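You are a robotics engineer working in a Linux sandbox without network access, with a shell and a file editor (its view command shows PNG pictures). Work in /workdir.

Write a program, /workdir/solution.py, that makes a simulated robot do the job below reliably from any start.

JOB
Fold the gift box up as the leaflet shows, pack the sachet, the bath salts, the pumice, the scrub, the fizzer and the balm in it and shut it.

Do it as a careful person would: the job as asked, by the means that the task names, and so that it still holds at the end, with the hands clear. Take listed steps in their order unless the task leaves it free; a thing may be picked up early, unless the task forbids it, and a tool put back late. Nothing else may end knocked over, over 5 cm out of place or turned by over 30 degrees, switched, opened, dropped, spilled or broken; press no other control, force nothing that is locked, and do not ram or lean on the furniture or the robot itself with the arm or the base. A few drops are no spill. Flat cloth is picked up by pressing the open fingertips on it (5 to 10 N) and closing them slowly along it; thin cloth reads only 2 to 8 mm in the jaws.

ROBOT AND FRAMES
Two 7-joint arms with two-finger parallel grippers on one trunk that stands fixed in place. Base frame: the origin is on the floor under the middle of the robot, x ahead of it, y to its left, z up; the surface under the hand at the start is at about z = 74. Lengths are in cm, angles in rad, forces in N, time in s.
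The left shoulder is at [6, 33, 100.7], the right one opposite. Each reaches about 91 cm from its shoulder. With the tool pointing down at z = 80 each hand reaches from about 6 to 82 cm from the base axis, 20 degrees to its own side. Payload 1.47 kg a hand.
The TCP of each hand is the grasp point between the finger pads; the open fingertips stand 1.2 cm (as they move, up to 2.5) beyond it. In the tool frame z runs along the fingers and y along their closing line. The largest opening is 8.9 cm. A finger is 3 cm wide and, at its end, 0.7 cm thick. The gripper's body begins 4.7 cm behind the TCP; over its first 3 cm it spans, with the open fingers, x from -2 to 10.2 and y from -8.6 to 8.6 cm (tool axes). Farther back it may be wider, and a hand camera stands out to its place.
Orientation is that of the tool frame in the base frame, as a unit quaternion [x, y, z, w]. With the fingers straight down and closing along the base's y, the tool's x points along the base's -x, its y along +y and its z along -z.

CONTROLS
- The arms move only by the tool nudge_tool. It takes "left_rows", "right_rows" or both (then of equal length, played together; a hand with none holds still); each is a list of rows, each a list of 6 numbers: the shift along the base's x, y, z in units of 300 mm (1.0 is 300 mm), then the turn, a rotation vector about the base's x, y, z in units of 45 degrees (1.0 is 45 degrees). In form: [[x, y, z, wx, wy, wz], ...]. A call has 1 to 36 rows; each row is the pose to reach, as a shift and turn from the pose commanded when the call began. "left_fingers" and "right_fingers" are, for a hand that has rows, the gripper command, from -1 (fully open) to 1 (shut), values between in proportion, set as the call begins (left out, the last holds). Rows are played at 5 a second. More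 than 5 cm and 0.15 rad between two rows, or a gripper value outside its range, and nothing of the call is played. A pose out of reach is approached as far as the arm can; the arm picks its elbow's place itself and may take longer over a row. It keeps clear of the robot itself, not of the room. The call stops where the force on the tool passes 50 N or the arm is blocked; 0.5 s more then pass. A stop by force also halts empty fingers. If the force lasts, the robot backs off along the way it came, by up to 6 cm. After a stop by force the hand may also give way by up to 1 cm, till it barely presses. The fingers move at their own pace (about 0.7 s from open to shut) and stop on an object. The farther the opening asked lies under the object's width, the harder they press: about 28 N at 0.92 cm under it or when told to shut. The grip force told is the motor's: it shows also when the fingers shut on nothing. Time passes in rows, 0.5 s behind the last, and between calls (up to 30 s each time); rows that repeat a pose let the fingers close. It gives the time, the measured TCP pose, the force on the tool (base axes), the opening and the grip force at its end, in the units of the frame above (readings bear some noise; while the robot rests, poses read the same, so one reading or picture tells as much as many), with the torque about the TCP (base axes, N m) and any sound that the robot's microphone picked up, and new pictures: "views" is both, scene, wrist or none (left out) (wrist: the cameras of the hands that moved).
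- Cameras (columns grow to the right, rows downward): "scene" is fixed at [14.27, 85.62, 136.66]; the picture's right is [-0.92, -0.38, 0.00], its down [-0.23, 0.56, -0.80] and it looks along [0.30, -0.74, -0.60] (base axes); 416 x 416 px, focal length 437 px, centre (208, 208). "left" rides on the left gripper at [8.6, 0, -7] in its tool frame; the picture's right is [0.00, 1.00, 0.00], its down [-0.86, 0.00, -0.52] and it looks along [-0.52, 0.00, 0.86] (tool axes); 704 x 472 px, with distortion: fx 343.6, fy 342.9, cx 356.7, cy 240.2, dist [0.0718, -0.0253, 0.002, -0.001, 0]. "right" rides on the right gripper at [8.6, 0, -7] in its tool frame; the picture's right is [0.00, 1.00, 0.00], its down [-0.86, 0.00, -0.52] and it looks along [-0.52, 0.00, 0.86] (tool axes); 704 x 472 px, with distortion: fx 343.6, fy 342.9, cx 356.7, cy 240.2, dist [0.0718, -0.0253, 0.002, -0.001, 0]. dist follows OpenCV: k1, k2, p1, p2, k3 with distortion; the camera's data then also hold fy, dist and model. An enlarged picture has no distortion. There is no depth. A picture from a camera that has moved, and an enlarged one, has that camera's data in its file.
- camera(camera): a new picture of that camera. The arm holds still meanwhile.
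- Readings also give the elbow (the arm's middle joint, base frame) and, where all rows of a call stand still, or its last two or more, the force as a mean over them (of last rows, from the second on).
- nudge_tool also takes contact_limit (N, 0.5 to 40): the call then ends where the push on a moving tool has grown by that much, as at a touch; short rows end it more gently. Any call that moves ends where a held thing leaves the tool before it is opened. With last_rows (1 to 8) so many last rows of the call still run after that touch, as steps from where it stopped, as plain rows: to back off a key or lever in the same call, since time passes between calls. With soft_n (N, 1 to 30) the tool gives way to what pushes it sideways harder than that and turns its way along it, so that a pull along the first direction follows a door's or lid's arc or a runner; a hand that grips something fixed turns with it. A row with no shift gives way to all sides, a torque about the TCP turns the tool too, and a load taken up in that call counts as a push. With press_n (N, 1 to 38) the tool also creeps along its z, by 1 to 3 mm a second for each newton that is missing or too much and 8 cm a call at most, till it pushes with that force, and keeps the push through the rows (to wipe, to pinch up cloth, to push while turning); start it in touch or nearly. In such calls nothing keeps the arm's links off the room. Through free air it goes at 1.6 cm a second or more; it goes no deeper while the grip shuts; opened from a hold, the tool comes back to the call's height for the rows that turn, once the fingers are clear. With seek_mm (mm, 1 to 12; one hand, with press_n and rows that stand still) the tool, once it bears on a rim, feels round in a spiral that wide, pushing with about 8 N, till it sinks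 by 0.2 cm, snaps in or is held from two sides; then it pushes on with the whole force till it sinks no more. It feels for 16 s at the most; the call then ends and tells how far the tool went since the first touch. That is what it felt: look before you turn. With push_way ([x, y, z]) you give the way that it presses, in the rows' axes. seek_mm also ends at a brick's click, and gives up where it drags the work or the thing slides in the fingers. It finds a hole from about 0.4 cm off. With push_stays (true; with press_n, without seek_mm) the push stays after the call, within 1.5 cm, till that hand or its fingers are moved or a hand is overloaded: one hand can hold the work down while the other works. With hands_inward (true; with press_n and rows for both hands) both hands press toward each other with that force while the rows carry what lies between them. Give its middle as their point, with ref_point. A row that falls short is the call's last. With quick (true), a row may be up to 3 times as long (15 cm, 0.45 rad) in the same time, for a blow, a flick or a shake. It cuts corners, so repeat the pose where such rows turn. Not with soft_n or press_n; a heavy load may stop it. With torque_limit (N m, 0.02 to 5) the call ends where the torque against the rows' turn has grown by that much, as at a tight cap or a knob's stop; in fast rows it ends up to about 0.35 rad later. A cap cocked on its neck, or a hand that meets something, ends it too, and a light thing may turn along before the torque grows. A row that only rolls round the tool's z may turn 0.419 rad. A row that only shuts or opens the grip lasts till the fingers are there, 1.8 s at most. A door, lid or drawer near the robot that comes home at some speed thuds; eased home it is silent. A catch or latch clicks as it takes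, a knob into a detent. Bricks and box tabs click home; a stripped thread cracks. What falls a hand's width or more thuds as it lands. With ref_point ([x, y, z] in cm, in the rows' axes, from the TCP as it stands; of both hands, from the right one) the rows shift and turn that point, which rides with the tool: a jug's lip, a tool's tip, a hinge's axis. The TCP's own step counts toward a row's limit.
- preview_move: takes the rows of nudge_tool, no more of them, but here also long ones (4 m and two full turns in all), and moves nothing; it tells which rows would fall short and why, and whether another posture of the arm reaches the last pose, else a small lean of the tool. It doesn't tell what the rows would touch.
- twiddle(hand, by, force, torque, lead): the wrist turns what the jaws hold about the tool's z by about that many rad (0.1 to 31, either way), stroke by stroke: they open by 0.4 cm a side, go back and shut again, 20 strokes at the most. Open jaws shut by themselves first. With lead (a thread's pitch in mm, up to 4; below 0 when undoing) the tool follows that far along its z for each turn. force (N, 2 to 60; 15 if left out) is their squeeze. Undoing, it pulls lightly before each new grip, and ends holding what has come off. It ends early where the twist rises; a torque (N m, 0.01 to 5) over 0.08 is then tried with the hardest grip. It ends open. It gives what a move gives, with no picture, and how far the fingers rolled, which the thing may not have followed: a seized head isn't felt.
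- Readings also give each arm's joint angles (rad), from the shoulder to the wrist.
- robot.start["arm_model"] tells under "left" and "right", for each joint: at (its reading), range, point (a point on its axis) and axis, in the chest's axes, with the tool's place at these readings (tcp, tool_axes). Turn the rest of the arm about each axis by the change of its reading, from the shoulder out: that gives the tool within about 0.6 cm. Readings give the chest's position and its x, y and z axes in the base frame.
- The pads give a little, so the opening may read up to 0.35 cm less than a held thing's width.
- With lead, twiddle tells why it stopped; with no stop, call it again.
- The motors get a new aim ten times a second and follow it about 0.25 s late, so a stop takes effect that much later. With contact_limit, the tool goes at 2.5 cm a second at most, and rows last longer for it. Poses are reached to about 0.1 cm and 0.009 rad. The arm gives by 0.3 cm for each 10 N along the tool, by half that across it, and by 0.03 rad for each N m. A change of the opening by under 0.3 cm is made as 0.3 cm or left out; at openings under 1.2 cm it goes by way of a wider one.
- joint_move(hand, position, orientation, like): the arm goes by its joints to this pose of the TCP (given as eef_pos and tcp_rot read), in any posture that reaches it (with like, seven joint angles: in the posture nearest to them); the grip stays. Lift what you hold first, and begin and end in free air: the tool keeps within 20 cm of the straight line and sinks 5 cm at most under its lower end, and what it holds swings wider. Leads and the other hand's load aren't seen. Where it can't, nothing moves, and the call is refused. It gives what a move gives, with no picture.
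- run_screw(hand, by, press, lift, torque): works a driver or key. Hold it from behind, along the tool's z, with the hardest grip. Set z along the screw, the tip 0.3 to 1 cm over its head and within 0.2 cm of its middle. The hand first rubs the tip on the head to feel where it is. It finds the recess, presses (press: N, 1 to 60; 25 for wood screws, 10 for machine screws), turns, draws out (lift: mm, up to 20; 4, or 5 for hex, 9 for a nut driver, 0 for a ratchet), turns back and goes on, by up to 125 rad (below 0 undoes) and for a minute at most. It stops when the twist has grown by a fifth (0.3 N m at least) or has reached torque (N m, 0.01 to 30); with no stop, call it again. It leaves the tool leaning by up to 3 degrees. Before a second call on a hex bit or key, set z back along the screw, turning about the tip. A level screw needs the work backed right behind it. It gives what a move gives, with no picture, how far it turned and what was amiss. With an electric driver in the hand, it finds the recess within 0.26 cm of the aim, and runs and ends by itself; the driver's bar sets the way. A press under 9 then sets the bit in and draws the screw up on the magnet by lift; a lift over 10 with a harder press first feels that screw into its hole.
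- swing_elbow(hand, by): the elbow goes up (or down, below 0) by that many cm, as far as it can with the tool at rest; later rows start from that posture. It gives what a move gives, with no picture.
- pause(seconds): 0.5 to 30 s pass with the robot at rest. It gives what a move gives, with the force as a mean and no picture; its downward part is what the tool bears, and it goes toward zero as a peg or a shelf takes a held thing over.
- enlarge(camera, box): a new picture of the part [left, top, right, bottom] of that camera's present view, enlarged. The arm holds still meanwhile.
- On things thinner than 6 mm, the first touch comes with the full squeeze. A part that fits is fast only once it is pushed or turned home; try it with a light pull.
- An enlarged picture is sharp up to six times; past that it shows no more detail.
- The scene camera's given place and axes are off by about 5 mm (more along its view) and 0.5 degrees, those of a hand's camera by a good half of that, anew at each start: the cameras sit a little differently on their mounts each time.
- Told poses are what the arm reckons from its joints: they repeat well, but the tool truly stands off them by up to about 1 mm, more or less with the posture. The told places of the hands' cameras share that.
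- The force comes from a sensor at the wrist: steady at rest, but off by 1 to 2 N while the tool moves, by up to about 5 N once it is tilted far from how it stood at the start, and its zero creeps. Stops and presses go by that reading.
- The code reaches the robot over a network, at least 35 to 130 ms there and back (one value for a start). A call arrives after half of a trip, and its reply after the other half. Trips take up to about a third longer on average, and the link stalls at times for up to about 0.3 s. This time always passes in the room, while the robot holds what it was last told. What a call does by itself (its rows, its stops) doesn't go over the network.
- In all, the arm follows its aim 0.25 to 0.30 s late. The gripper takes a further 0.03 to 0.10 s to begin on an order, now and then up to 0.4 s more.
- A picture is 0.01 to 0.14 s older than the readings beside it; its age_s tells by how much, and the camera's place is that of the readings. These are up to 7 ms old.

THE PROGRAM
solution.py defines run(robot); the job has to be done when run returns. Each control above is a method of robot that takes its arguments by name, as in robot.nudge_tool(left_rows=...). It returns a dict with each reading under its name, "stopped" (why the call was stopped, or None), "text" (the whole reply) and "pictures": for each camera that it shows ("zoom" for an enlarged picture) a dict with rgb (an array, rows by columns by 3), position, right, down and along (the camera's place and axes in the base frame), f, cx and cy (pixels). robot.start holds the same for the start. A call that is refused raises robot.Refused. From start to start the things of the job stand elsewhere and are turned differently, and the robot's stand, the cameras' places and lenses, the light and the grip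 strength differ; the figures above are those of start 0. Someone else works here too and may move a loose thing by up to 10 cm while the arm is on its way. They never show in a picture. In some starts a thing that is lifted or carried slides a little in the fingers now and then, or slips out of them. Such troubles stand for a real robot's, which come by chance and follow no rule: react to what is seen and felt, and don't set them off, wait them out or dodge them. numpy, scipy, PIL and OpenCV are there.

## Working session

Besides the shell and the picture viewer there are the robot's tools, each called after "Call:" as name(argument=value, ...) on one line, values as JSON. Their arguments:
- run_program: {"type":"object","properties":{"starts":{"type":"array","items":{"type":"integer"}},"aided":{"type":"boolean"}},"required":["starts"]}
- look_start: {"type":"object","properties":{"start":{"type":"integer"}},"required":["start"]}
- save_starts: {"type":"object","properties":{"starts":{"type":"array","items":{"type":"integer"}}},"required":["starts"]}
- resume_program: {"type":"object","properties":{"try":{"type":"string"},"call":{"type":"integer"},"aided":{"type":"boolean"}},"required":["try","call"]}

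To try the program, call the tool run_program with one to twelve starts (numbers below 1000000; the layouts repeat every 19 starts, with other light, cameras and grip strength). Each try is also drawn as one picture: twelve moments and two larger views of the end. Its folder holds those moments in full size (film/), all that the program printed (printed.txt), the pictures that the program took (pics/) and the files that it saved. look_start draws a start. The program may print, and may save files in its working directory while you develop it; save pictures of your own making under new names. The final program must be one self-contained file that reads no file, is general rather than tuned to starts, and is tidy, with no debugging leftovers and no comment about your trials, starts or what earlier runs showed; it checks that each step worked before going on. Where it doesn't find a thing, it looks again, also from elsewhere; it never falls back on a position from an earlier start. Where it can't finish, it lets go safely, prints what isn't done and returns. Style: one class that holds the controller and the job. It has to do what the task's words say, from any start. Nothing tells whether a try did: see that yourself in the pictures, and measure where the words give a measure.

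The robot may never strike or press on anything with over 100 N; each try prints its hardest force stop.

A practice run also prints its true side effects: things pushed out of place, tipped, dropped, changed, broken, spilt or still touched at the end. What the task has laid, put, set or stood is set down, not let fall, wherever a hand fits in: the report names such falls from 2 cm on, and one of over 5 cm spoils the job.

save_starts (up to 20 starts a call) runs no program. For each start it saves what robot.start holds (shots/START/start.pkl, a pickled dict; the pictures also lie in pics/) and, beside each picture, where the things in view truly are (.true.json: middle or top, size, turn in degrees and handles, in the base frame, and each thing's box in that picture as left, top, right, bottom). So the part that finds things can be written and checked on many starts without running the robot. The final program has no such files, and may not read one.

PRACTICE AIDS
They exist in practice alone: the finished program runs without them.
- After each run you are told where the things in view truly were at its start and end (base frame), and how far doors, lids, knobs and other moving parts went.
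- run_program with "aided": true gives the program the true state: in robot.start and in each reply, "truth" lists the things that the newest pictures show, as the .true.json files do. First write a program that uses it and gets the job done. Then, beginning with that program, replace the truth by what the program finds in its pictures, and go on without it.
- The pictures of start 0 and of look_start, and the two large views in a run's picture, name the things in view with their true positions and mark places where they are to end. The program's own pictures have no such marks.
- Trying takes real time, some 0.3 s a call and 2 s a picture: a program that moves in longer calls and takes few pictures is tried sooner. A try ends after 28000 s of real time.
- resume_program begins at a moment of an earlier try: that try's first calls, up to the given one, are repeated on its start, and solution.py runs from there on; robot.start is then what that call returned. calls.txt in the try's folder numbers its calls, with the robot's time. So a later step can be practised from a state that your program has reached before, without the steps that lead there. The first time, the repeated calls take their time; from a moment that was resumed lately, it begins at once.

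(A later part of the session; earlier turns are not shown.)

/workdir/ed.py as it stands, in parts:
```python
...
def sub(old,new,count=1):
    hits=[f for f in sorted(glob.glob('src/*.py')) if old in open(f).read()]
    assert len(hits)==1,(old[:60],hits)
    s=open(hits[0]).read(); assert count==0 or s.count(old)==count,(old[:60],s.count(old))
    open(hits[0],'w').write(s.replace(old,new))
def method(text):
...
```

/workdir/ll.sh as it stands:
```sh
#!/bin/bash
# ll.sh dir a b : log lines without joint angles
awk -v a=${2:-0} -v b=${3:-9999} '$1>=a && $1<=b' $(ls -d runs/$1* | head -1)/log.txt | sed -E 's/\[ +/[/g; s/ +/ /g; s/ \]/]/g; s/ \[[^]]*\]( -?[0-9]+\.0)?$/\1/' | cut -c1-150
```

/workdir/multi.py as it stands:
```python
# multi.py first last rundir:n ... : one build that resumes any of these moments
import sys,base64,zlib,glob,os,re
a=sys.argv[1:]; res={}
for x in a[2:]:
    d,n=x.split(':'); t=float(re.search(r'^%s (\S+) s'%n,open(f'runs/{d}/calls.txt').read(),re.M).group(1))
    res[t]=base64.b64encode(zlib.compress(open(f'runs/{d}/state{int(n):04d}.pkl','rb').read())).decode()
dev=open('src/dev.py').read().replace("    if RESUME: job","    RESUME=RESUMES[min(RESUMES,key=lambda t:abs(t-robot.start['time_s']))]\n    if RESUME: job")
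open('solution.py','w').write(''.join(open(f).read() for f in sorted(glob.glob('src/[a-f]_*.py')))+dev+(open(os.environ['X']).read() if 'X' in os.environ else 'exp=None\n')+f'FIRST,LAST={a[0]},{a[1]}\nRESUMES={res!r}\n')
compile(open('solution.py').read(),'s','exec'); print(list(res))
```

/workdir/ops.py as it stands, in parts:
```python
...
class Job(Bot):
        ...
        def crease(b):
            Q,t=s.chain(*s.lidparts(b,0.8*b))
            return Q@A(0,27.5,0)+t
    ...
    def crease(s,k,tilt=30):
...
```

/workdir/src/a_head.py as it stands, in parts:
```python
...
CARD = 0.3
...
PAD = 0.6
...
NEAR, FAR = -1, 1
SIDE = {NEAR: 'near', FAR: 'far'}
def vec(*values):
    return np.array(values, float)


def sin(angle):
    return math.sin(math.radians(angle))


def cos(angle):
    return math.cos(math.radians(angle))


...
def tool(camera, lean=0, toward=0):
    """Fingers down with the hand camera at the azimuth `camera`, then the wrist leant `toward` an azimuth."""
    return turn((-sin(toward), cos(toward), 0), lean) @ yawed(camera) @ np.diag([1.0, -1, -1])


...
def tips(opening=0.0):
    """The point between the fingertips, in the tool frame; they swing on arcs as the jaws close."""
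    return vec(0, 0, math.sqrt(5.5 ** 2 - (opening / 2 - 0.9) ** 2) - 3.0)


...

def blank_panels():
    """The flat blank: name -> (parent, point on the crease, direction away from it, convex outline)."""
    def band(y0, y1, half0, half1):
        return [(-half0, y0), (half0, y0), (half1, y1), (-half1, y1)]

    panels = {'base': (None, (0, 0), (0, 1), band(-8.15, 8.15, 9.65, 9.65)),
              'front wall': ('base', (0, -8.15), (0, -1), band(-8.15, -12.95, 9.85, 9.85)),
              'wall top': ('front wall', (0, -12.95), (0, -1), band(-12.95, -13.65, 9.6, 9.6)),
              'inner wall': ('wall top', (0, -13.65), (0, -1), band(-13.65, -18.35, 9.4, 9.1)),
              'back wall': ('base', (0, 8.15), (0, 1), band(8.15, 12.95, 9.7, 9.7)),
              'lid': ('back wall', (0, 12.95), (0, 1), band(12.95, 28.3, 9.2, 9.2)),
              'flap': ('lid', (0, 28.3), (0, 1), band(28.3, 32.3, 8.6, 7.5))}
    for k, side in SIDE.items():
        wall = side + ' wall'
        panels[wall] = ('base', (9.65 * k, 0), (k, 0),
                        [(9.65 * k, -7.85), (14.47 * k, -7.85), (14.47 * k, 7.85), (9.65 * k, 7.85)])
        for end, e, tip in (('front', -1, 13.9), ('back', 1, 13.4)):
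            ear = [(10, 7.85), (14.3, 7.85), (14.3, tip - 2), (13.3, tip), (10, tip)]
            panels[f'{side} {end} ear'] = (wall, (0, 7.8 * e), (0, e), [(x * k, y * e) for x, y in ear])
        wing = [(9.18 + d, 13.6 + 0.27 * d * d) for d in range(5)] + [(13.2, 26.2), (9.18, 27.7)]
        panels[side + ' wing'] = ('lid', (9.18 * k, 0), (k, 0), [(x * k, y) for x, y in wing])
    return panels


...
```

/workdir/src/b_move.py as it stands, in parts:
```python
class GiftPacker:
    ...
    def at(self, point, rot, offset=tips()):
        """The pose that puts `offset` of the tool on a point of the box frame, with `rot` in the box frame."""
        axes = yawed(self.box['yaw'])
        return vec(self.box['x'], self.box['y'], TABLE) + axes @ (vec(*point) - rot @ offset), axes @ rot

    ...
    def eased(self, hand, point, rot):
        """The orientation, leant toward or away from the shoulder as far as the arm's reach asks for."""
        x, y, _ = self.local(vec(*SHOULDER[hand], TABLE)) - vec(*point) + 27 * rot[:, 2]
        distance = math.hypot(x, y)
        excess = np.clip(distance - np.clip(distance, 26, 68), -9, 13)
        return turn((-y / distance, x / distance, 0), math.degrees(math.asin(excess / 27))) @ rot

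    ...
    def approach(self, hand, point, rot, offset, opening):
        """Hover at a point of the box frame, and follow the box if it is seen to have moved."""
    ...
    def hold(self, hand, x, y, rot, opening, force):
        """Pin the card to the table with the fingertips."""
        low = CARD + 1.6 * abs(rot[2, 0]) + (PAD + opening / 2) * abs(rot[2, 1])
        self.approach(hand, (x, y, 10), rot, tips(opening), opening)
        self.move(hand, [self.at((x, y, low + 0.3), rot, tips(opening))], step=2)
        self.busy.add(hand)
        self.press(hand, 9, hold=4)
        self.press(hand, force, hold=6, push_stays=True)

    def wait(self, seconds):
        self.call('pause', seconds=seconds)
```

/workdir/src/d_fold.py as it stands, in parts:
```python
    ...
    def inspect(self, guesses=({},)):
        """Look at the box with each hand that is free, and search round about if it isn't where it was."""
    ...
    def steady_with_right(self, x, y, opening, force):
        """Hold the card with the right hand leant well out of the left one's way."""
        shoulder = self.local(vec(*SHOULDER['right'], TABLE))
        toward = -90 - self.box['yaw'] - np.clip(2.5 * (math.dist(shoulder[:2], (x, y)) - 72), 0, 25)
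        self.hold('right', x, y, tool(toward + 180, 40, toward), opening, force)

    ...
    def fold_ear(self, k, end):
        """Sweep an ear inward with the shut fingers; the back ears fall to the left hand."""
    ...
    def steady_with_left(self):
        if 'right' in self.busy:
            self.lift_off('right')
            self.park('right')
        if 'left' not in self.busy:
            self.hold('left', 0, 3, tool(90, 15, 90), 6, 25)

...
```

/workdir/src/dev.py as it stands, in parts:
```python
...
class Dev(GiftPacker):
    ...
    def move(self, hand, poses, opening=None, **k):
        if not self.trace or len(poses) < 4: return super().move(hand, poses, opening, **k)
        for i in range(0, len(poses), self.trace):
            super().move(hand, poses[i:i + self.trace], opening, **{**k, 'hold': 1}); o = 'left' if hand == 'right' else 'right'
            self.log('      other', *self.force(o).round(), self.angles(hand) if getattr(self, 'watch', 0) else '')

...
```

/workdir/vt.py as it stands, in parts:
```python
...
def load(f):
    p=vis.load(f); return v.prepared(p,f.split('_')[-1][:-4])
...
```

```bash
cd /workdir && ./ll.sh 067_start190 152 206 | sed -E 's/ t[0-9]+ / /; s/ -?[0-9]+\.0$//' | cut -c1-140; echo; ./ll.sh 067_start195 211 229 | sed -E 's/ t[0-9]+ / /; s/ -?[0-9]+\.0$//' | cut -c1-140
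```

```text
152 look12 lr 358/399 36.97 20.34 -1.2 e(-0.0 -0.1 -0.2) nw85 nfe-33 nbe-33 fw81 ffe-13 fbe-13
152 == the far back ear
153 . move r [6.76 -18.54 18.66] [0.2 0.3 -0.4] 0.0 g22
154 . move r [4.79 -14.33 16.41] [0.2 -0.2 -0.2] 5.01 g0
155 . move r [2.48 -10.04 14.23] [0. -0.3 -0.5] 5.01 g0
156 . move r [-0.02 -5.93 12.15] [-0.2 -0.1 -0.6] 5.01 g0
157 . tuck_elbow r [-0.01 -5.87 12.09] [-0.4 -0. -0.8] 5.01 g0
157 SWING 37
158 . move r [-0.03 -5.87 9.85] [-0.1 -0. -0.9] 5.01 g0
159 look13 r 94/98 36.98 20.20 -1.2 e(-0.0 -0.2 -0.2) nw85 nfe-33 nbe-33 fw81 ffe-13 fbe-13
160 . move r [-0.02 -5.84 1.46] [-0.4 -0.1 -1.] 5.01 g0
161 . move r [0.09 -5.82 1.16] [-2.2 -1.2 7.4] 5.13 g3
162 . move r [0.15 -5.81 1.12] [-5.2 -3.3 20.] 5.19 g7
163 . move l [-1.18 11.12 20.68] [0.2 -0.1 -0.2] 0.0 g23
164 . move l [14.31 10.99 11.51] [0.2 -0.4 -0.2] 0.0 g23
165 . move l [14.23 11. 8.59] [0.2 -0.1 0.1] 0.0 g22
166 look14 l 59/64 36.91 20.37 -1.3 e(-0.1 -0.0 -0.3) nw85 nfe-33 nbe-33 fw80 ffe-13 fbe-13
167 . move l [6.56 4.88 2.62] [-0.4 0.2 0.] 0.0 g23
168 . fold_ear r [0.4 -6.32 1.09] [-4.4 -7.8 21.7] 5.19 g7
169 . move l [7.4 11.54 2.59] [-0.1 -0.1 -0.2] 0.0 g23
170 . move l [7.44 11.5 11.49] [-0.1 -0. 0.1] 0.0 g23
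171 . move l [-1.17 11.01 20.56] [0. -0.1 0.] 0.0 g22
172 . move l [-1.13 10.99 20.58] [0.2 0. -0.1] 0.0 g22
173 look15 l 185/217 36.66 19.57 -0.7 e(0.1 -0.1 0.3) nw87 nfe-33 nbe-33 fw79 ffe-13 fbe86
173 == the near back ear
174 . move l [-0.78 11.8 20.58] [0.2 -0. -0.1] 0.0 g22
175 . move l [-14.99 9.36 11.54] [-0.1 -0.4 -0.1] 0.0 g23
176 . move l [-14.97 9.41 8.49] [0.3 -0.3 -0.2] 0.0 g23
177 look16 l 57/57 36.74 19.69 -0.4 e(0.1 -0.0 0.6) nw87 nfe-33 nbe-33 fw79 ffe-13 fbe86
178 . move l [-6.4 5.52 2.55] [-0.1 18.3 5.1] 0.0 g23
179 . fold_ear l [-6.45 5.44 2.46] [-0.1 17. 3.3] 0.0 g22
179 . fold_ear r [0.81 -6.05 0.33] [0. -12. 21.8] 5.43 g5
180 . move l [-7.23 11.53 2.5] [0.3 -0.2 0.] 0.0 g23
181 . move l [-7.22 11.48 11.53] [0. -0.1 -0.3] 0.0 g23
182 . move l [-0.95 10.94 20.59] [-0.2 -0.1 0.1] 0.0 g23
183 . move l [-0.97 10.95 20.57] [-0.1 0. -0.] 0.0 g23
184 look17 l 13/212 38.33 20.19 -4.2 e(-1.2 4.3 5.8) nw87/116 nfe-33 nbe0/2 fw78/82 ffe-13 fbe86
185 look18 l 25/140 43.88 31.67 -10.8 e(4.4 15.8 -0.8) nw86/116 nfe-33 nbe11/2 fw79/82 ffe-13 fbe86
186 . move l [-7.69 -2.51 20.57] [-0.1 0. -0.1] 0.0 g23
187 . move l [-2.93 10.65 20.55] [0.4 -0.2 -0.1] 0.0 g23
188 . move l [-2.94 10.64 20.55] [0.3 -0.3 -0.1] 0.0 g22
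189 look19 l 29/221 43.51 31.74 -12.3 e(4.0 15.8 -2.3) nw106/116 nfe-33 nbe0/2 fw79/82 ffe-13 fbe86
190 look20 l 139/155 39.51 15.79 -9.7 e(0.0 -0.1 0.3) nw116 nfe-33 nbe3 fw81 ffe-13 fbe86
191 . move l [-1.09 27.08 20.55] [0.2 -0.3 -0.1] 0.0 g23
192 . move l [-2.74 10.68 20.54] [0.1 0.1 -0.1] 0.0 g23
193 . move l [-2.75 10.69 20.56] [0.2 0.2 -0.1] 0.0 g24
194 look21 l 159/204 39.46 15.86 -9.8 e(-0.0 -0.0 0.2) nw92 nfe-33 nbe0/2 fw82 ffe-13 fbe86
195 . move l [-2.7 10.62 20.56] [0.2 0.2 -0.1] 0.0 g23
196 . move l [-12.94 11.83 11.46] [0.3 -0.1 0.1] 0.0 g22
197 . move l [-12.92 11.83 8.48] [0.2 -0.1 -0.1] 0.0 g22
198 look22 l 57/61 39.58 15.84 -9.7 e(0.1 -0.1 0.3) nw93 nfe-33 nbe0/2 fw82 ffe-13 fbe86
199 . move l [-6.22 4.93 2.49] [0.3 0.5 -0.2] 0.0 g23
200 . fold_ear r [-2.07 -1.67 -0.6] [0.4 0.5 16.3] 5.88 g13
201 . move l [-7.05 11.53 2.51] [0. -0.2 0.2] 0.0 g23
202 . move l [-7.05 11.53 11.52] [0.1 -0.1 0.1] 0.0 g23
203 . move l [-2.7 10.75 20.62] [0.2 -0.1 -0.2] 0.0 g23
204 . move l [-2.72 10.75 20.6] [0.3 0. -0.1] 0.0 g23
205 look23 l 170/211 39.75 15.43 -11.9 e(-0.1 -0.1 0.1) nw83 nfe-33 nbe90 fw82 ffe-12 fbe86
205 == the near front ear
206 STOP stopped in row 4 (right hand): the held thing left the tool; the commanded pose is now the measured one
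206 . steady_with_left r [-2.58 -1.71 2.29] [0. -0.2 -1.] 4.95 g0

211 look20 r 129/173 44.52 19.73 5.4 e(0.0 0.2 -0.6) nw87 nfe83 nbe87 fw79 ffe-13 fbe87
211 == the far front ear
212 . move r [4.49 -19.28 18.65] [0.1 0.5 -0.1] 0.0 g23
213 . move r [9.49 -15.15 15.07] [0.6 0.7 -0.4] 0.0 g22
214 . move r [14.44 -11. 11.59] [0.1 0.8 -0.2] 0.0 g22
215 . move r [14.42 -11.07 8.65] [0. 0.5 -0.1] 0.0 g23
216 look21 r 67/79 44.42 19.85 5.3 e(-0.1 0.3 -0.7) nw87 nfe83 nbe87 fw79 ffe-13 fbe87
217 . move r [7.05 -6.75 2.78] [5.8 -13.2 1.5] 0.0 g23
218 . fold_ear l [0.32 2.5 -1.84] [-0.2 -1.1 10.3] 6.61 g4
219 . move r [6.96 -11.07 2.68] [-0.1 0.5 -0.3] 0.0 g23
220 . move r [6.95 -11.12 11.66] [0.5 0.7 -0.2] 0.0 g22
221 . move r [5.86 -15.15 15.13] [-0.2 0.4 0.3] 0.0 g23
222 . move r [4.7 -19.23 18.72] [-0. 0.7 0.2] 0.0 g23
223 . move r [4.72 -19.24 18.7] [-0.1 0.6 0.2] 0.0 g23
224 look22 r 156/184 45.25 21.73 14.2 e(-0.1 0.2 0.2) nw87 nfe83 nbe87 fw87 ffe59 fbe87
225 . move r [0.44 -21.37 18.7] [0. 0.6 0.2] 0.0 g23
226 . move r [1.64 -19.73 18.7] [0.3 0.5 0.3] 0.0 g22
227 . move r [1.64 -19.76 18.7] [0.1 0.5 0.3] 0.0 g23
228 look23 r 156/198 45.23 21.76 14.2 e(-0.1 0.3 0.2) nw88 nfe83 nbe87 fw87 ffe58 fbe87
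229 . move r [1.63 -19.78 18.7] [0.2 0.5 0.3] 0.0 g24
```

```bash
cd /workdir && cat > x.py <<'E'
def exp(s):
    k,end=(NEAR,'back') if s.box['near back ear']<20 else (FAR,'front')
    s.watch=(SIDE[k]+' wall',f'{SIDE[k]} {end} ear',end+' wall','lid'); s.trace=1
    try: s.fold_ear(k,end)
    finally: s.trace=0
E
X=x.py python3 multi.py 9 9 067_start190:173 067_start195:211 067_start204:209
```

```text
[272.4, 345.8, 324.9]
```

Call:
resume_program(try="067_start190", call=173, aided=true)

```text
start 190: the program ran to its end; ended at 327 s after 65 calls; force stops 0; side effects: gift box is still touched; picture: runs/076_start190/film.png
truly, at the start (base frame, cm): gift box middle [38.0, 16.4, 74.1], turned 2.0 degrees; sachet middle [53.0, -29.7, 75.6], turned -125.0 degrees; gift box inside top [38.0, 16.6, 74.3], turned 2.0 degrees; bath salts middle [33.9, -25.4, 75.7], turned -134.0 degrees; pumice middle [46.2, -24.1, 75.5], turned -129.0 degrees; scrub middle [39.3, -18.7, 75.6], turned -137.0 degrees; fizzer middle [47.5, -36.5, 75.6], turned -129.0 degrees; balm middle [40.7, -31.0, 75.4], turned -119.0 degrees; gift box right front ear middle [50.4, 6.1, 74.1], turned to -0.0 degrees (shut 90.0, open 0.0); gift box wall top middle [38.5, 3.1, 74.1], turned to -0.0 degrees (shut 90.0, open 0.0); gift box front wall middle [38.4, 5.8, 74.1], turned to -0.0 degrees (shut 90.0, open 0.0); gift box inner wall middle [38.6, 0.4, 74.1], turned to 0.0 degrees (shut 90.0, open 0.0); gift box leaflet middle [65.7, 12.9, 87.3], turned -95.0 degrees; gift box right side middle [50.1, 16.8, 74.1], turned to 0.0 degrees (shut 90.0, open 0.0); gift box left front ear middle [26.4, 5.2, 74.1], turned to -0.0 degrees (shut 90.0, open 0.0); pink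 toiletry tray middle [43.5, -27.5, 74.6], turned -129.0 degrees
truly, at the end (base frame, cm): gift box middle [39.7, 15.8, 74.1], turned -13.0 degrees; sachet middle [53.0, -29.7, 75.6], turned -125.0 degrees; gift box inside top [39.8, 16.0, 74.3], turned -13.0 degrees; bath salts middle [33.9, -25.4, 75.7], turned -134.0 degrees; scrub middle [39.3, -18.7, 75.6], turned -137.0 degrees; gift box front wall middle [37.3, 5.5, 74.2], turned to 1.0 degrees (shut 90.0, open 0.0); gift box left side middle [30.4, 18.0, 76.6], turned to 92.0 degrees (shut 90.0, open 0.0); gift box wall top middle [36.7, 2.8, 74.2], turned to 0.1 degrees (shut 90.0, open 0.0); gift box left front ear middle [26.5, 8.3, 76.6], turned to -32.8 degrees (shut 90.0, open 0.0); gift box right side middle [49.5, 13.5, 76.5], turned to 81.9 degrees (shut 90.0, open 0.0); gift box inner wall middle [36.1, 0.2, 74.3], turned to -0.0 degrees (shut 90.0, open 0.0); gift box back wall middle [42.1, 26.1, 74.1], turned to -0.0 degrees (shut 90.0, open 0.0); gift box right front ear middle [47.6, 3.0, 76.4], turned to -11.8 degrees (shut 90.0, open 0.0); gift box right back ear middle [48.7, 21.9, 76.9], turned to 86.2 degrees (shut 90.0, open 0.0); gift box left back ear middle [32.9, 28.2, 76.5], turned to 3.8 degrees (shut 90.0, open 0.0); gift box lid middle [44.4, 35.9, 74.1], turned to 0.0 degrees (shut 90.0, open 0.0)
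truly, parts that move: gift box right front ear turns from 90 (shut) to 0 (open) degrees: -0 at the start, -27.9 to -0 on the way, -11.8 at the end; gift box wall top turns from 90 (shut) to 0 (open) degrees: -0 at the start, -0 to 0.1 on the way, 0.1 at the end; gift box front wall turns from 90 (shut) to 0 (open) degrees: -0 at the start, -0 to 3.1 on the way, 1 at the end; gift box inner wall turns from 90 (shut) to 0 (open) degrees: 0 at the start, 0 to 0 on the way, -0 at the end; gift box right side turns from 90 (shut) to 0 (open) degrees: 0 at the start, 0 to 146.6 on the way, 81.9 at the end; gift box left front ear turns from 90 (shut) to 0 (open) degrees: -0 at the start, -61.1 to -0 on the way, -32.8 at the end; gift box lid turns from 90 (shut) to 0 (open) degrees: 0 at the start, 0 to 0 on the way, 0 at the end; gift box back wall turns from 90 (shut) to 0 (open) degrees: -0 at the start, -13.6 to -0 on the way, -0 at the end
done 238 326.4
```

```bash
cd /workdir && ./ll.sh 076 | sed -E 's/ t[0-9]+ / /' | awk '/other/{ $1=""; print p, "|", $0; next} {p=$1" "$5" "$6" "$7" "$8" "$9" "$10}' | cut -c1-140 | head -24
```

```text
178 [-14.9 9.37 2.51] [-0.3 -0.3 -0.1] |  other -4.0 -7.0 21.0 nw87 nbe-33 bw-0 l0
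180 [-13.98 10.12 2.53] [0. 0. -0.1] |  other -4.0 -7.0 21.0 nw87 nbe-33 bw-0 l0
182 [-13.41 10.98 2.47] [0. 0. -0.3] |  other -4.0 -6.0 21.0 nw87 nbe-22 bw-0 l0
184 [-12.62 11.59 2.46] [-0.3 -0.2 -0.1] |  other -4.0 -7.0 22.0 nw87 nbe-10 bw-0 l0
186 [-11.64 12.05 2.5] [-0.3 -0. 0.] |  other -4.0 -7.0 21.0 nw87 nbe-0 bw-0 l0
188 [-10.86 12.27 2.54] [-0.4 -0.3 0.] |  other -4.0 -6.0 21.0 nw87 nbe10 bw-0 l0
190 [-9.97 12.39 2.54] [-0.5 -0. -0.1] |  other -4.0 -6.0 21.0 nw87 nbe21 bw-0 l0
192 [-9.15 12.34 2.46] [-2.3 -0.1 -0.1] |  other -3.0 -6.0 21.0 nw87 nbe23 bw-4 l0
194 [-8.51 12.22 2.44] [-5.8 5.9 2.4] |  other -3.0 -6.0 22.0 nw87 nbe24 bw-10 l0
196 [-7.81 12. 2.46] [-7.2 9.9 3.9] |  other -2.0 -6.0 21.0 nw87 nbe25 bw-13 l0
198 [-7.05 11.54 2.56] [-8.9 13.1 8.6] |  other 0.0 -9.0 21.0 nw119 nbe26 bw-14 l0
200 [-6.45 10.9 2.64] [-7.6 16.7 7.7] |  other 2.0 -11.0 20.0 nw118 nbe27 bw-14 l0
202 [-5.96 10.04 2.65] [-7.9 17.9 9.1] |  other 5.0 -10.0 19.0 nw118 nbe27 bw-13 l0
204 [-5.7 9.17 2.62] [-6.9 16.2 7.] |  other 5.0 -6.0 20.0 nw118 nbe27 bw-13 l0
206 [-5.41 7.97 2.55] [-3.8 7.9 3.6] |  other 0.0 -0.0 17.0 nw109 nbe24 bw-8 l0
208 [-5.62 6.94 2.52] [-3. 7. 2.] |  other 2.0 -1.0 14.0 nw106 nbe24 bw-6 l0
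210 [-5.95 5.85 2.53] [-2.3 2.4 1.] |  other 2.0 -2.0 12.0 nw104 nbe24 bw-5 l0
212 [-6.46 4.94 2.52] [-0.8 0.8 0.2] |  other 2.0 -1.0 11.0 nw100 nbe23 bw-3 l0
215 [-6.03 5.59 2.5] [-3.7 -1.3 0.8] |  other 2.0 -1.0 11.0 nw104 nbe22 bw-4 l0
217 [-5.36 7.23 2.55] [-1. 1.6 0.5] |  other 3.0 -1.0 11.0 nw102 nbe22 bw-3 l0
219 [-5.44 8.88 2.47] [-0.3 0.2 -0.2] |  other 3.0 -1.0 11.0 nw97 nbe8 bw-0 l0
221 [-6.07 10.32 2.52] [0.1 -0.1 -0.2] |  other 3.0 -1.0 11.0 nw92 nbe4 bw-0 l0
223 [-7.16 11.52 2.53] [0.2 0. -0.2] |  other 2.0 -1.0 11.0 nw92 nbe4 bw-0 l0
```

```bash
cd /workdir && python3 - <<'E'
from ed import *
method('''
    def fold_ear(self, k, end):
        """Sweep an ear inward with the shut fingers; the back ears fall to the left hand.

        The fingers slide upward at first, to keep the ear's lower corner from catching in a crease.
        """
        ear, wall = f'{SIDE[k]} {end} ear', SIDE[k] + ' wall'
        hand, e, camera, top = ('left', 1, 90, 150) if end == 'back' else ('right', -1, -45, 140)
        self.outcomes = [{ear: angle, wall: self.box[wall]} for angle in (87, 110, 60, 30, 0)]
        if end == 'back' and 'right' not in self.busy:
            self.steady_with_right(0, -6, 5, 22)
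        if end == 'front':
            self.steady_with_left()
        rot = self.eased(hand, (11.5 * k, 9 * e, 0), tool(camera))

        def point(angle, gap=0.0):
            normal = vec(k * cos(angle), e * sin(angle), 0)
            across, along = abs(normal @ rot[:, 0]), abs(normal @ rot[:, 1])
            half = max(1.6 * across + PAD * along, 0.85 * across + 1.3 * along)
            hinge = vec(k * (9.85 + 2.5 * cos(min(self.box[wall], 90))), 7.8 * e,
                        np.interp(angle, (0, 45, 90), (1.4, 3.6, 2.6)))
            return hinge + 4.3 * vec(-k * sin(angle), e * cos(angle), 0) + normal * (half + 0.15 + gap)

        def sweep(*angles, **options):
            return self.move(hand, [self.at(point(angle), rot) for angle in np.linspace(*angles)], **options)

        first = min(self.box[ear], 5) - 5
        self.approach(hand, point(first, 1.6) + (0, 0, 7), rot, tips(), 0)
        for _ in range(4):
            self.move(hand, [self.at(point(first, 1.6), rot)], hold=2)
            if not sweep(first, 50, 9, contact_limit=3.5):
                break
        else:
            raise RuntimeError('it catches on the flat card')
        sweep(60, top, 9)
        self.wait(7)
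        sweep(top - 10, 60, 5)
        self.inspect(self.outcomes)
''')
E
cat > x.py <<'E'
def exp(s):
    k,end=(NEAR,'back') if s.box['near back ear']<20 else (FAR,'front')
    s.fold_ear(k,end)
E
X=x.py python3 multi.py 9 9 067_start190:173 067_start195:211 067_start204:209
```

```text
[272.4, 345.8, 324.9]
```

Call:
resume_program(try="067_start190", call=173, aided=true)

```text
start 190: the program ran to its end; ended at 302 s after 12 calls; force stops 0; side effects: gift box is still touched; gift box left back ear is still touched; picture: runs/077_start190/film.png
truly, at the start (base frame, cm): gift box middle [38.0, 16.4, 74.1], turned 2.0 degrees; sachet middle [53.0, -29.7, 75.6], turned -125.0 degrees; gift box inside top [38.0, 16.6, 74.3], turned 2.0 degrees; bath salts middle [33.9, -25.4, 75.7], turned -134.0 degrees; pumice middle [46.2, -24.1, 75.5], turned -129.0 degrees; scrub middle [39.3, -18.7, 75.6], turned -137.0 degrees; fizzer middle [47.5, -36.5, 75.6], turned -129.0 degrees; balm middle [40.7, -31.0, 75.4], turned -119.0 degrees; gift box right front ear middle [50.4, 6.1, 74.1], turned to -0.0 degrees (shut 90.0, open 0.0); gift box wall top middle [38.5, 3.1, 74.1], turned to -0.0 degrees (shut 90.0, open 0.0); gift box front wall middle [38.4, 5.8, 74.1], turned to -0.0 degrees (shut 90.0, open 0.0); gift box inner wall middle [38.6, 0.4, 74.1], turned to 0.0 degrees (shut 90.0, open 0.0); gift box leaflet middle [65.7, 12.9, 87.3], turned -95.0 degrees; gift box right side middle [50.1, 16.8, 74.1], turned to 0.0 degrees (shut 90.0, open 0.0); gift box left front ear middle [26.4, 5.2, 74.1], turned to -0.0 degrees (shut 90.0, open 0.0); pink toiletry tray middle [43.5, -27.5, 74.6], turned -129.0 degrees
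truly, at the end (base frame, cm): gift box middle [36.8, 19.8, 74.2], turned -1.0 degrees; gift box inside top [36.8, 20.0, 74.3], turned -1.0 degrees; bath salts middle [33.9, -25.4, 75.7], turned -134.0 degrees; scrub middle [39.3, -18.7, 75.6], turned -137.0 degrees; balm middle [40.7, -31.0, 75.4], turned -119.0 degrees; gift box left back ear middle [29.3, 29.7, 76.5], turned to 43.2 degrees (shut 90.0, open 0.0); gift box front wall middle [36.6, 9.2, 74.2], turned to 1.1 degrees (shut 90.0, open 0.0); gift box wall top middle [36.6, 6.5, 74.2], turned to 0.1 degrees (shut 90.0, open 0.0); gift box inner wall middle [36.5, 3.8, 74.3], turned to -0.0 degrees (shut 90.0, open 0.0); gift box back wall middle [36.9, 30.4, 74.2], turned to -0.8 degrees (shut 90.0, open 0.0); gift box right front ear middle [47.3, 8.9, 76.4], turned to -12.7 degrees (shut 90.0, open 0.0); gift box left lid wing middle [26.0, 40.9, 74.2], turned to 0.1 degrees (shut 90.0, open 0.0); gift box left front ear middle [25.5, 9.7, 76.6], turned to -32.8 degrees (shut 90.0, open 0.0); gift box right side middle [46.9, 19.6, 76.5], turned to 78.6 degrees (shut 90.0, open 0.0); gift box left side middle [27.3, 19.9, 76.6], turned to 93.7 degrees (shut 90.0, open 0.0); gift box lid middle [37.1, 40.4, 74.1], turned to 0.6 degrees (shut 90.0, open 0.0)
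truly, parts that move: gift box right front ear turns from 90 (shut) to 0 (open) degrees: -0 at the start, -12.7 to -0 on the way, -12.7 at the end; gift box wall top turns from 90 (shut) to 0 (open) degrees: -0 at the start, -0 to 0.1 on the way, 0.1 at the end; gift box front wall turns from 90 (shut) to 0 (open) degrees: -0 at the start, -0 to 1.1 on the way, 1.1 at the end; gift box inner wall turns from 90 (shut) to 0 (open) degrees: 0 at the start, 0 to 0 on the way, -0 at the end; gift box right side turns from 90 (shut) to 0 (open) degrees: 0 at the start, 0 to 78.6 on the way, 78.6 at the end; gift box left front ear turns from 90 (shut) to 0 (open) degrees: -0 at the start, -32.8 to -0 on the way, -32.8 at the end; gift box left side turns from 90 (shut) to 0 (open) degrees: 87.2 at the start, 87.2 to 94 on the way, 93.7 at the end; gift box right back ear turns from 90 (shut) to 0 (open) degrees: 86.4 at the start, 86.4 to 86.4 on the way, 86.4 at the end
run > exp > fold_ear RuntimeError('it catches on the flat card')
```

```bash
cd /workdir && ./ll.sh 077 | sed -E 's/ t[0-9]+ / /' | cut -c1-140 | head -34
```

```text
174 . move l [-0.8 11.79 20.58] [0.2 -0. -0.] 0.0 g22
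175 . move l [-15.22 9.16 11.58] [-0.3 -0. -0.5] 0.0 g22
176 . move l [-15.28 9.17 8.28] [0. -0.4 0.] 0.0 g23
177 look0 l 57/58 36.75 19.70 -0.5 e(0.2 -0.0 0.5) nw87 nfe-33 nbe-33 fw79 ffe-13 fbe86
178 . move l [-15.26 9.18 1.3] [0.4 -0.4 -0.6] 0.0 g23
179 STOP stopped in row 10 (left hand): the force on the tool changed by as much as was asked; the commanded pose now l
179 . move l [-8.47 12.1 3.3] [-0.2 1.5 0.1] 0.0 g23
180 . move l [-15.19 9.17 1.4] [-0.2 -0.5 -0.2] 0.0 g23
181 STOP stopped in row 10 (left hand): the force on the tool changed by as much as was asked; the commanded pose now l
181 . move l [-8.04 11.96 3.45] [-0.6 0.2 -0.1] 0.0 g23
182 . move l [-15.25 9.21 1.39] [-0.2 -0.4 -0.1] 0.0 g23
183 STOP stopped in row 10 (left hand): the force on the tool changed by as much as was asked; the commanded pose now l
183 . move l [-8.07 11.96 3.47] [-0.4 0.7 0.1] 0.0 g22
184 . move l [-15.18 9.18 1.34] [-0.1 -0.4 -0.4] 0.0 g22
185 STOP stopped in row 10 (left hand): the force on the tool changed by as much as was asked; the commanded pose now l
185 . move l [-8.03 11.98 3.41] [-0.3 0.8 0.3] 0.0 g22
185 run > exp > fold_ear RuntimeError('it catches on the flat card')
```

```bash
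cd /workdir && python3 - <<'E'
from ed import *
sub("np.interp(angle, (0, 45, 90), (1.4, 3.6, 2.6))","np.interp(angle, (5, 75), (1.4, 3.6))")
sub("""            across, along = abs(normal @ rot[:, 0]), abs(normal @ rot[:, 1])
            half = max(1.6 * across + PAD * along, 0.85 * across + 1.3 * along)
""","""            half = 1.6 * abs(normal @ rot[:, 0]) + PAD * abs(normal @ rot[:, 1])
""")
sub("sweep(first, 50, 9, contact_limit=3.5)","sweep(first, 75, 12, contact_limit=3.5)")
sub("sweep(60, top, 9)","sweep(85, top, 7)")
sub("to keep the ear's lower corner from catching in a crease.","which keeps the ear's lower corner from wedging on the flat card.")
sub("raise RuntimeError('it catches on the flat card')","raise RuntimeError('it wedges on the flat card')")
E
X=x.py python3 multi.py 9 9 067_start190:173 067_start195:211 067_start204:209
```

```text
[272.4, 345.8, 324.9]
```

Call:
resume_program(try="067_start190", call=173, aided=true)

```text
start 190: the program ran to its end; ended at 300 s after 12 calls; force stops 0; side effects: gift box is still touched; gift box left back ear is still touched; picture: runs/078_start190/film.png
truly, at the start (base frame, cm): gift box middle [38.0, 16.4, 74.1], turned 2.0 degrees; sachet middle [53.0, -29.7, 75.6], turned -125.0 degrees; gift box inside top [38.0, 16.6, 74.3], turned 2.0 degrees; bath salts middle [33.9, -25.4, 75.7], turned -134.0 degrees; pumice middle [46.2, -24.1, 75.5], turned -129.0 degrees; scrub middle [39.3, -18.7, 75.6], turned -137.0 degrees; fizzer middle [47.5, -36.5, 75.6], turned -129.0 degrees; balm middle [40.7, -31.0, 75.4], turned -119.0 degrees; gift box right front ear middle [50.4, 6.1, 74.1], turned to -0.0 degrees (shut 90.0, open 0.0); gift box wall top middle [38.5,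 3.1, 74.1], turned to -0.0 degrees (shut 90.0, open 0.0); gift box front wall middle [38.4, 5.8, 74.1], turned to -0.0 degrees (shut 90.0, open 0.0); gift box inner wall middle [38.6, 0.4, 74.1], turned to 0.0 degrees (shut 90.0, open 0.0); gift box leaflet middle [65.7, 12.9, 87.3], turned -95.0 degrees; gift box right side middle [50.1, 16.8, 74.1], turned to 0.0 degrees (shut 90.0, open 0.0); gift box left front ear middle [26.4, 5.2, 74.1], turned to -0.0 degrees (shut 90.0, open 0.0); pink toiletry tray middle [43.5, -27.5, 74.6], turned -129.0 degrees
truly, at the end (base frame, cm): gift box middle [36.9, 19.8, 74.3], turned -1.0 degrees; gift box inside top [36.9, 20.0, 74.4], turned -1.0 degrees; bath salts middle [33.9, -25.4, 75.7], turned -134.0 degrees; scrub middle [39.3, -18.7, 75.6], turned -137.0 degrees; balm middle [40.7, -31.0, 75.4], turned -119.0 degrees; gift box left back ear middle [29.2, 30.2, 76.6], turned to 28.7 degrees (shut 90.0, open 0.0); gift box front wall middle [36.6, 9.3, 74.2], turned to 1.1 degrees (shut 90.0, open 0.0); gift box wall top middle [36.6, 6.5, 74.2], turned to 0.1 degrees (shut 90.0, open 0.0); gift box inner wall middle [36.5, 3.8, 74.2], turned to -0.0 degrees (shut 90.0, open 0.0); gift box back wall middle [37.2, 30.4, 74.3], turned to -3.7 degrees (shut 90.0, open 0.0); gift box left lid wing middle [26.4, 41.0, 74.2], turned to 0.1 degrees (shut 90.0, open 0.0); gift box right front ear middle [47.4, 8.9, 76.3], turned to -12.7 degrees (shut 90.0, open 0.0); gift box left front ear middle [25.9, 9.8, 76.8], turned to -32.8 degrees (shut 90.0, open 0.0); gift box left side middle [27.7, 20.0, 76.6], turned to 100.0 degrees (shut 90.0, open 0.0); gift box right side middle [47.0, 19.5, 76.6], turned to 78.6 degrees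 (shut 90.0, open 0.0); gift box lid middle [37.4, 40.4, 74.1], turned to 2.9 degrees (shut 90.0, open 0.0)
truly, parts that move: gift box right front ear turns from 90 (shut) to 0 (open) degrees: -0 at the start, -12.7 to -0 on the way, -12.7 at the end; gift box wall top turns from 90 (shut) to 0 (open) degrees: -0 at the start, -0 to 0.1 on the way, 0.1 at the end; gift box front wall turns from 90 (shut) to 0 (open) degrees: -0 at the start, -0 to 1.1 on the way, 1.1 at the end; gift box inner wall turns from 90 (shut) to 0 (open) degrees: 0 at the start, 0 to 0 on the way, -0 at the end; gift box right side turns from 90 (shut) to 0 (open) degrees: 0 at the start, 0 to 78.6 on the way, 78.6 at the end; gift box left front ear turns from 90 (shut) to 0 (open) degrees: -0 at the start, -32.8 to -0 on the way, -32.8 at the end; gift box left side turns from 90 (shut) to 0 (open) degrees: 87.2 at the start, 87.2 to 100 on the way, 100 at the end; gift box right back ear turns from 90 (shut) to 0 (open) degrees: 86.4 at the start, 86.3 to 86.4 on the way, 86.3 at the end
run > exp > fold_ear RuntimeError('it wedges on the flat card')
```

```bash
cd /workdir && ./ll.sh 078 | sed -E 's/ t[0-9]+ / /' | cut -c1-140 | tail -n +5 | head -34
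```

```text
178 . move l [-15.16 9.15 1.33] [0.3 -0.4 -0.6] 0.0 g23
179 STOP stopped in row 9 (left hand): the force on the tool changed by as much as was asked; the commanded pose now li
179 . move l [-9. 12.27 2.17] [-1.3 1. 1.7] 0.0 g23
180 . move l [-15.22 9.18 1.39] [-0.2 -0.4 -0.2] 0.0 g23
181 STOP stopped in row 10 (left hand): the force on the tool changed by as much as was asked; the commanded pose now l
181 . move l [-8.88 12.24 2.26] [-1.3 0.7 0.8] 0.0 g23
182 . move l [-15.07 9.22 1.44] [-0.3 -0.2 0.] 0.0 g23
183 STOP stopped in row 10 (left hand): the force on the tool changed by as much as was asked; the commanded pose now l
183 . move l [-8.82 12.4 2.36] [-0.7 0.4 -0.3] 0.0 g23
184 . move l [-15.13 9.23 1.36] [-0.3 -0.5 -0.1] 0.0 g22
185 STOP stopped in row 10 (left hand): the force on the tool changed by as much as was asked; the commanded pose now l
185 . move l [-8.77 12.26 2.35] [-1.7 0.2 0.8] 0.0 g22
185 run > exp > fold_ear RuntimeError('it wedges on the flat card')
```

```bash
cd /workdir && python3 - <<'E'
import json,glob,numpy as np
for s in range(19):
    t={}
    for f in glob.glob(f'shots/{s}/pics/*.true.json'):
        d=json.load(open(f)); d=d if isinstance(d,list) else d.get('things',d)
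        for o in d: t[o['name']]=o
    l=t.get('gift box leaflet'); b=t['gift box']
    if s==0: print(l, list(t))
    if l: print(s, np.round(b['centre'][:2]), np.round(l['centre']), l.get('size'), round(l['yaw']))
E
grep -h spot runs/067*/log.txt | head -20 | tr '\n' ';'
```

```text
{'name': 'gift box leaflet', 'centre': [65.7, 12.9, 87.3], 'size': [42.0, 19.3, 26.5], 'yaw': -95.0, 'tilt': 0, 'foot_top_z': [74.0, 100.5], 'box': [226, 148, 723, 488]} ['gift box', 'sachet', 'gift box inside', 'bath salts', 'pumice', 'scrub', 'fizzer', 'balm', 'gift box leaflet', 'gift box right front ear', 'gift box inner wall', 'gift box wall top', 'gift box front wall', 'gift box right side', 'pink toiletry tray', 'gift box left front ear']
0 [38. 16.] [66. 13. 87.] [42.0, 19.3, 26.5] -95
7 [42.  7.] [70. 10. 87.] [42.0, 19.3, 26.5] -98
11 [38. 17.] [66. 16. 87.] [42.0, 19.3, 26.5] -98
12 [47. 20.] [73. 10. 87.] [42.0, 19.3, 26.5] -85
14 [34. 13.] [67.  9. 87.] [42.0, 19.3, 26.5] -96
17 [43. 12.] [73. -3. 87.] [42.0, 19.3, 26.5] -98
41 t50 spot [36. 20.];112 t163 spot [36. 20.];41 t51 spot [64. 25.];108 t163 spot [58. 25.];41 t54 spot [54. 24.];112 t171 spot [48. 24.];41 t52 spot [44. 19.];112 t167 spot [43. 19.];43 t60 spot [69. 21.];111 t176 spot [63. 21.];41 t50 spot [39. 20.];149 t216 spot [39. 20.];380 t604 spot [42. 20.];380 t604 spot [42. 20.];416 t670 spot [42. 20.];450 t731 spot [42. 20.];
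```

```bash
cd /workdir && cat t2.py | head -60; echo ------; cat t7.py | head -60
```

```text
from vt import *
ns={}; exec(open('lib.py').read(),ns); Arm=ns['Arm']; a=Arm(ns['START0'],'right')
edge=[18,42,28,38,33,27,38,22,42,33,28,17.5,21,35,18.7,33,38,22.5,23]
wy=[-47,-38,-42,-37,-47,-48,-38,-52,-37,-42,-42,-48,-43,-38,-52,-42,-37,-52,-42]
def nearest(p,R,like):
    q=np.array(like,float)
    for it in range(120):
        pp,RR,P,Z=a.fk(q); e=np.r_[(p-pp)/30,cv2.Rodrigues(R@RR.T)[0].ravel()]
        J=np.r_[np.cross(Z,pp-P).T/30,Z.T]; Ji=J.T@np.linalg.inv(J@J.T+1e-4*np.eye(6)); g=(like-q)*0.3*(it<100)
        d=Ji@e+g-Ji@(J@g); q=np.clip(q+d*min(1,0.3/(abs(d).max()+1e-9)),a.lim[:,0]+.05,a.lim[:,1]-.05)
    return q
def clear(q,s):
    p,R,P,Z=a.fk(q); side=Z[5]
    pts=[(P[3],6),(P[5],6),(P[6],6),(p+R@(9,0,-7),4),(p+R@(0,6,-5),3),(p+R@(0,-6,-5),3)]+[(P[3]+t*(P[5]-P[3])-side*6*np.sin(t*2.6),4) for t in (.2,.4,.6,.8,1)]
    return min(np.hypot(max(0,edge[s]-4-x[0]),max(0,x[1]-wy[s]))-r for x,r in pts)
if __name__=='__main__':
  for s in range(19):
    if s==12: continue
    d=pickle.load(open(f'shots/{s}/start.pkl','rb')); q0=vec(*d['right_joint angles']); out=[]
    p0,R0,_,_=a.fk(q0)
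    for goal,cam in (((38,-5,104),-70),((38,-5,104),0),((34,0,106),0)):
        h=math.atan2(goal[1]+33,goal[0]-6); roll=math.radians(cam)-h
        q1=nearest(vec(*goal),tool(cam),vec(h-2.0,-0.7,1.7,1.9,0.7,1.3,-roll-0.6))
        path=np.linspace(q0,q1,30); T=np.array([a.fk(q)[0] for q in path])
        u=(T[-1]-T[0])/np.linalg.norm(T[-1]-T[0]); dev=np.linalg.norm(np.cross(T-T[0],u),axis=1).max()
        out.append(f'c{min(clear(q,s) for q in path):.1f} dev{dev:.0f} z{T[:,2].min():.0f}')
    print(s,q0,f'{clear(q0,s):.1f}',out)
  print(q1)
------
from t2 import *
def follow(q,p1,R1,n=25):
    p0,R0,_,_=a.fk(q); w=cv2.Rodrigues(R1@R0.T)[0].ravel(); q=q.copy(); out=[]
    for t in np.linspace(0,1,n+1)[1:]:
        p,R=p0+(p1-p0)*t,cv2.Rodrigues(w*t)[0]@R0
        for it in range(8):
            pp,RR,P,Z=a.fk(q); e=np.r_[(p-pp)/30,cv2.Rodrigues(R@RR.T)[0].ravel()]
            J=np.r_[np.cross(Z,pp-P).T/30,Z.T]; q=q+J.T@np.linalg.solve(J@J.T+1e-4*np.eye(6),e)
        out.append(q.copy())
    return out
if __name__=='__main__':
  q=vec(-0.9,-0.7,1.2,2.,0.6,1.5,0.2)
  for bx,by in ((41.7,21.7),(53.7,26),(67.6,23.2)):
    R=downward(10); p=vec(bx-2,by-7,104)-R@LENS
    Q=follow(q,p,R)
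    for x in Q[4::5]: print(x.round(1),a.fk(x)[2][3].round(),a.fk(x)[2][5].round())
    print()
  print(a.lim, a.fk(q)[2].round(1))
```

```bash
cd /workdir && python3 - <<'E'
import cv2,numpy as np,glob
ims=[cv2.resize(cv2.imread(p),(520,520)) for p in ('shots/0/pics/000_scene.png','shots/12/pics/000_scene.png')]
cv2.imwrite('v/a.png',np.hstack(ims))
E
```

```text
(no output)
```

View /workdir/v/a.png

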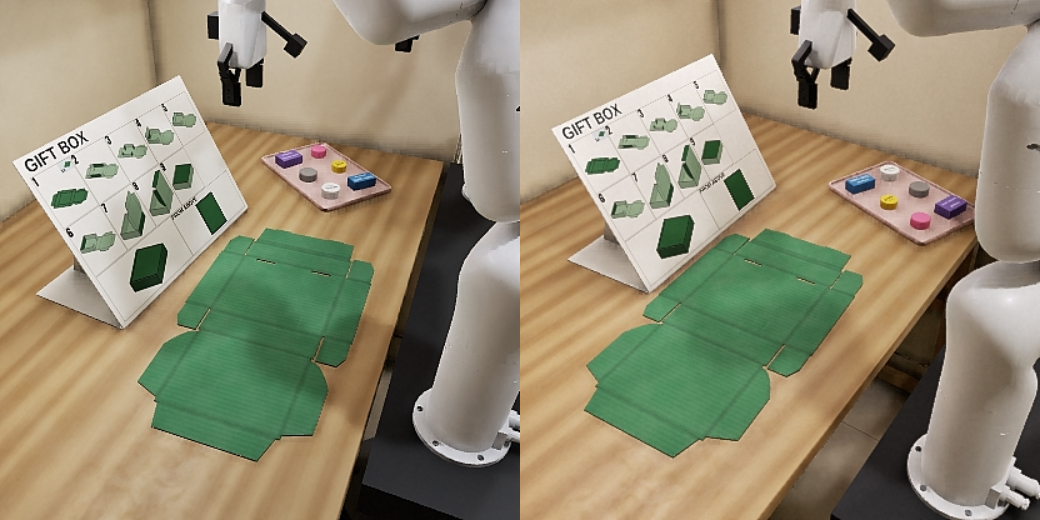

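```bash
cd /workdir && python3 - <<'E'
from ed import *
method('''
    def fold_ear(self, k, end):
        """Sweep an ear inward with the shut fingers; the back ears fall to the left hand.

        They lean so as to push it low down: a higher push would tip its wall in and wedge it on the flat card.
        """
        ear, wall = f'{SIDE[k]} {end} ear', SIDE[k] + ' wall'
        hand, e = ('left', 1) if end == 'back' else ('right', -1)
        self.outcomes = [{ear: angle, wall: self.box[wall]} for angle in (87, 110, 60, 30, 0)]
        if end == 'back' and 'right' not in self.busy:
            self.steady_with_right(0, -6, 5, 22)
        if end == 'front':
            self.steady_with_left()
        rot = self.eased(hand, (11.5 * k, 9 * e, 0), tool(-60 * e * (k == FAR), 45, 90 * e))

        def point(angle, gap=0.0):
            normal = vec(k * cos(angle), e * sin(angle), 0)
            hinge = vec(k * (9.85 + 2 * cos(min(self.box[wall], 90))), 7.8 * e,
                        np.interp(angle, (5, 75), (0.9, 2)) + girth(rot, (0, 0, 1)))
            return hinge + 4.3 * vec(-k * sin(angle), e * cos(angle), 0) + normal * (girth(rot, normal) + 0.15 + gap)

        def sweep(*angles, **options):
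            return self.move(hand, [self.at(point(angle), rot) for angle in np.linspace(*angles)], **options)

        first = min(self.box[ear], 5) - 5
        self.approach(hand, point(first, 1.6) + (0, 0, 8), rot, tips(), 0)
        self.move(hand, [self.at(point(first, 1.6), rot)], hold=2)
        if sweep(first, 75, 12, contact_limit=4):
            raise RuntimeError('it has wedged on the flat card')
        sweep(85, 148, 7)
        self.wait(7)
        sweep(140, 60, 5)
        self.inspect(self.outcomes)
''')
sub('''def blank_panels():''','''def girth(rot, way, opening=0.0):
    """How far the fingertips' corners stand out along a direction from the point between them."""
    return 1.6 * abs(rot[:, 0] @ way) + (PAD + opening / 2) * abs(rot[:, 1] @ way)


def blank_panels():''')
sub("low = CARD + 1.6 * abs(rot[2, 0]) + (PAD + opening / 2) * abs(rot[2, 1])","low = CARD + girth(rot, (0, 0, 1), opening)")
E
cat > x.py <<'E'
def exp(s):
    pass
E
X=x.py python3 multi.py 2 4 067_start190:152 067_start195:153 067_start191:179
```

```text
[234.5, 238.8, 276.3]
```

Call:
resume_program(try="067_start190", call=152, aided=true)

```text
start 190: the program ran to its end; ended at 486 s after 152 calls; force stops 0; side effects: none; picture: runs/079_start190/film.png
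truly, at the start (base frame, cm): gift box middle [38.0, 16.4, 74.1], turned 2.0 degrees; sachet middle [53.0, -29.7, 75.6], turned -125.0 degrees; gift box inside top [38.0, 16.6, 74.3], turned 2.0 degrees; bath salts middle [33.9, -25.4, 75.7], turned -134.0 degrees; pumice middle [46.2, -24.1, 75.5], turned -129.0 degrees; scrub middle [39.3, -18.7, 75.6], turned -137.0 degrees; fizzer middle [47.5, -36.5, 75.6], turned -129.0 degrees; balm middle [40.7, -31.0, 75.4], turned -119.0 degrees; gift box right front ear middle [50.4, 6.1, 74.1], turned to -0.0 degrees (shut 90.0, open 0.0); gift box wall top middle [38.5, 3.1, 74.1], turned to -0.0 degrees (shut 90.0, open 0.0); gift box front wall middle [38.4, 5.8, 74.1], turned to -0.0 degrees (shut 90.0, open 0.0); gift box inner wall middle [38.6, 0.4, 74.1], turned to 0.0 degrees (shut 90.0, open 0.0); gift box leaflet middle [65.7, 12.9, 87.3], turned -95.0 degrees; gift box right side middle [50.1, 16.8, 74.1], turned to 0.0 degrees (shut 90.0, open 0.0); gift box left front ear middle [26.4, 5.2, 74.1], turned to -0.0 degrees (shut 90.0, open 0.0); pink toiletry tray middle [43.5, -27.5, 74.6], turned -129.0 degrees
truly, at the end (base frame, cm): gift box middle [37.4, 20.5, 74.1], turned -2.0 degrees; sachet middle [53.0, -29.7, 75.6], turned -125.0 degrees; gift box inside top [37.4, 20.7, 74.3], turned -2.0 degrees; bath salts middle [33.9, -25.4, 75.7], turned -134.0 degrees; pumice middle [46.2, -24.1, 75.5], turned -129.0 degrees; scrub middle [39.3, -18.7, 75.6], turned -137.0 degrees; fizzer middle [47.5, -36.5, 75.6], turned -129.0 degrees; balm middle [40.7, -31.0, 75.4], turned -119.0 degrees; gift box wall top middle [37.2, 12.7, 79.0], turned to 79.6 degrees (shut 90.0, open 0.0); gift box right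 front ear middle [43.9, 12.5, 76.6], turned to 89.6 degrees (shut 90.0, open 0.0); gift box left back ear middle [30.8, 28.7, 76.5], turned to 86.3 degrees (shut 90.0, open 0.0); gift box front wall middle [37.2, 12.3, 76.6], turned to 89.5 degrees (shut 90.0, open 0.0); gift box inner wall middle [37.2, 13.1, 76.7], turned to 99.4 degrees (shut 90.0, open 0.0); gift box right back ear middle [44.7, 28.4, 76.6], turned to 85.0 degrees (shut 90.0, open 0.0); gift box back wall middle [37.7, 31.1, 74.1], turned to 0.0 degrees (shut 90.0, open 0.0); gift box left side middle [27.8, 20.8, 76.6], turned to 91.5 degrees (shut 90.0, open 0.0)
truly, parts that move: gift box right front ear turns from 90 (shut) to 0 (open) degrees: -0 at the start, -27.9 to 142.5 on the way, 89.6 at the end; gift box wall top turns from 90 (shut) to 0 (open) degrees: -0 at the start, -0 to 98.2 on the way, 79.6 at the end; gift box front wall turns from 90 (shut) to 0 (open) degrees: -0 at the start, -0 to 90.9 on the way, 89.5 at the end; gift box inner wall turns from 90 (shut) to 0 (open) degrees: 0 at the start, 0 to 109.4 on the way, 99.4 at the end; gift box right side turns from 90 (shut) to 0 (open) degrees: 0 at the start, 0 to 146.6 on the way, 88.8 at the end; gift box left front ear turns from 90 (shut) to 0 (open) degrees: -0 at the start, -61.1 to 151.2 on the way, 89.6 at the end; gift box lid turns from 90 (shut) to 0 (open) degrees: 0 at the start, 0 to 0 on the way, -0 at the end; gift box back wall turns from 90 (shut) to 0 (open) degrees: -0 at the start, -0 to -0 on the way, 0 at the end
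done 304 486.3
```

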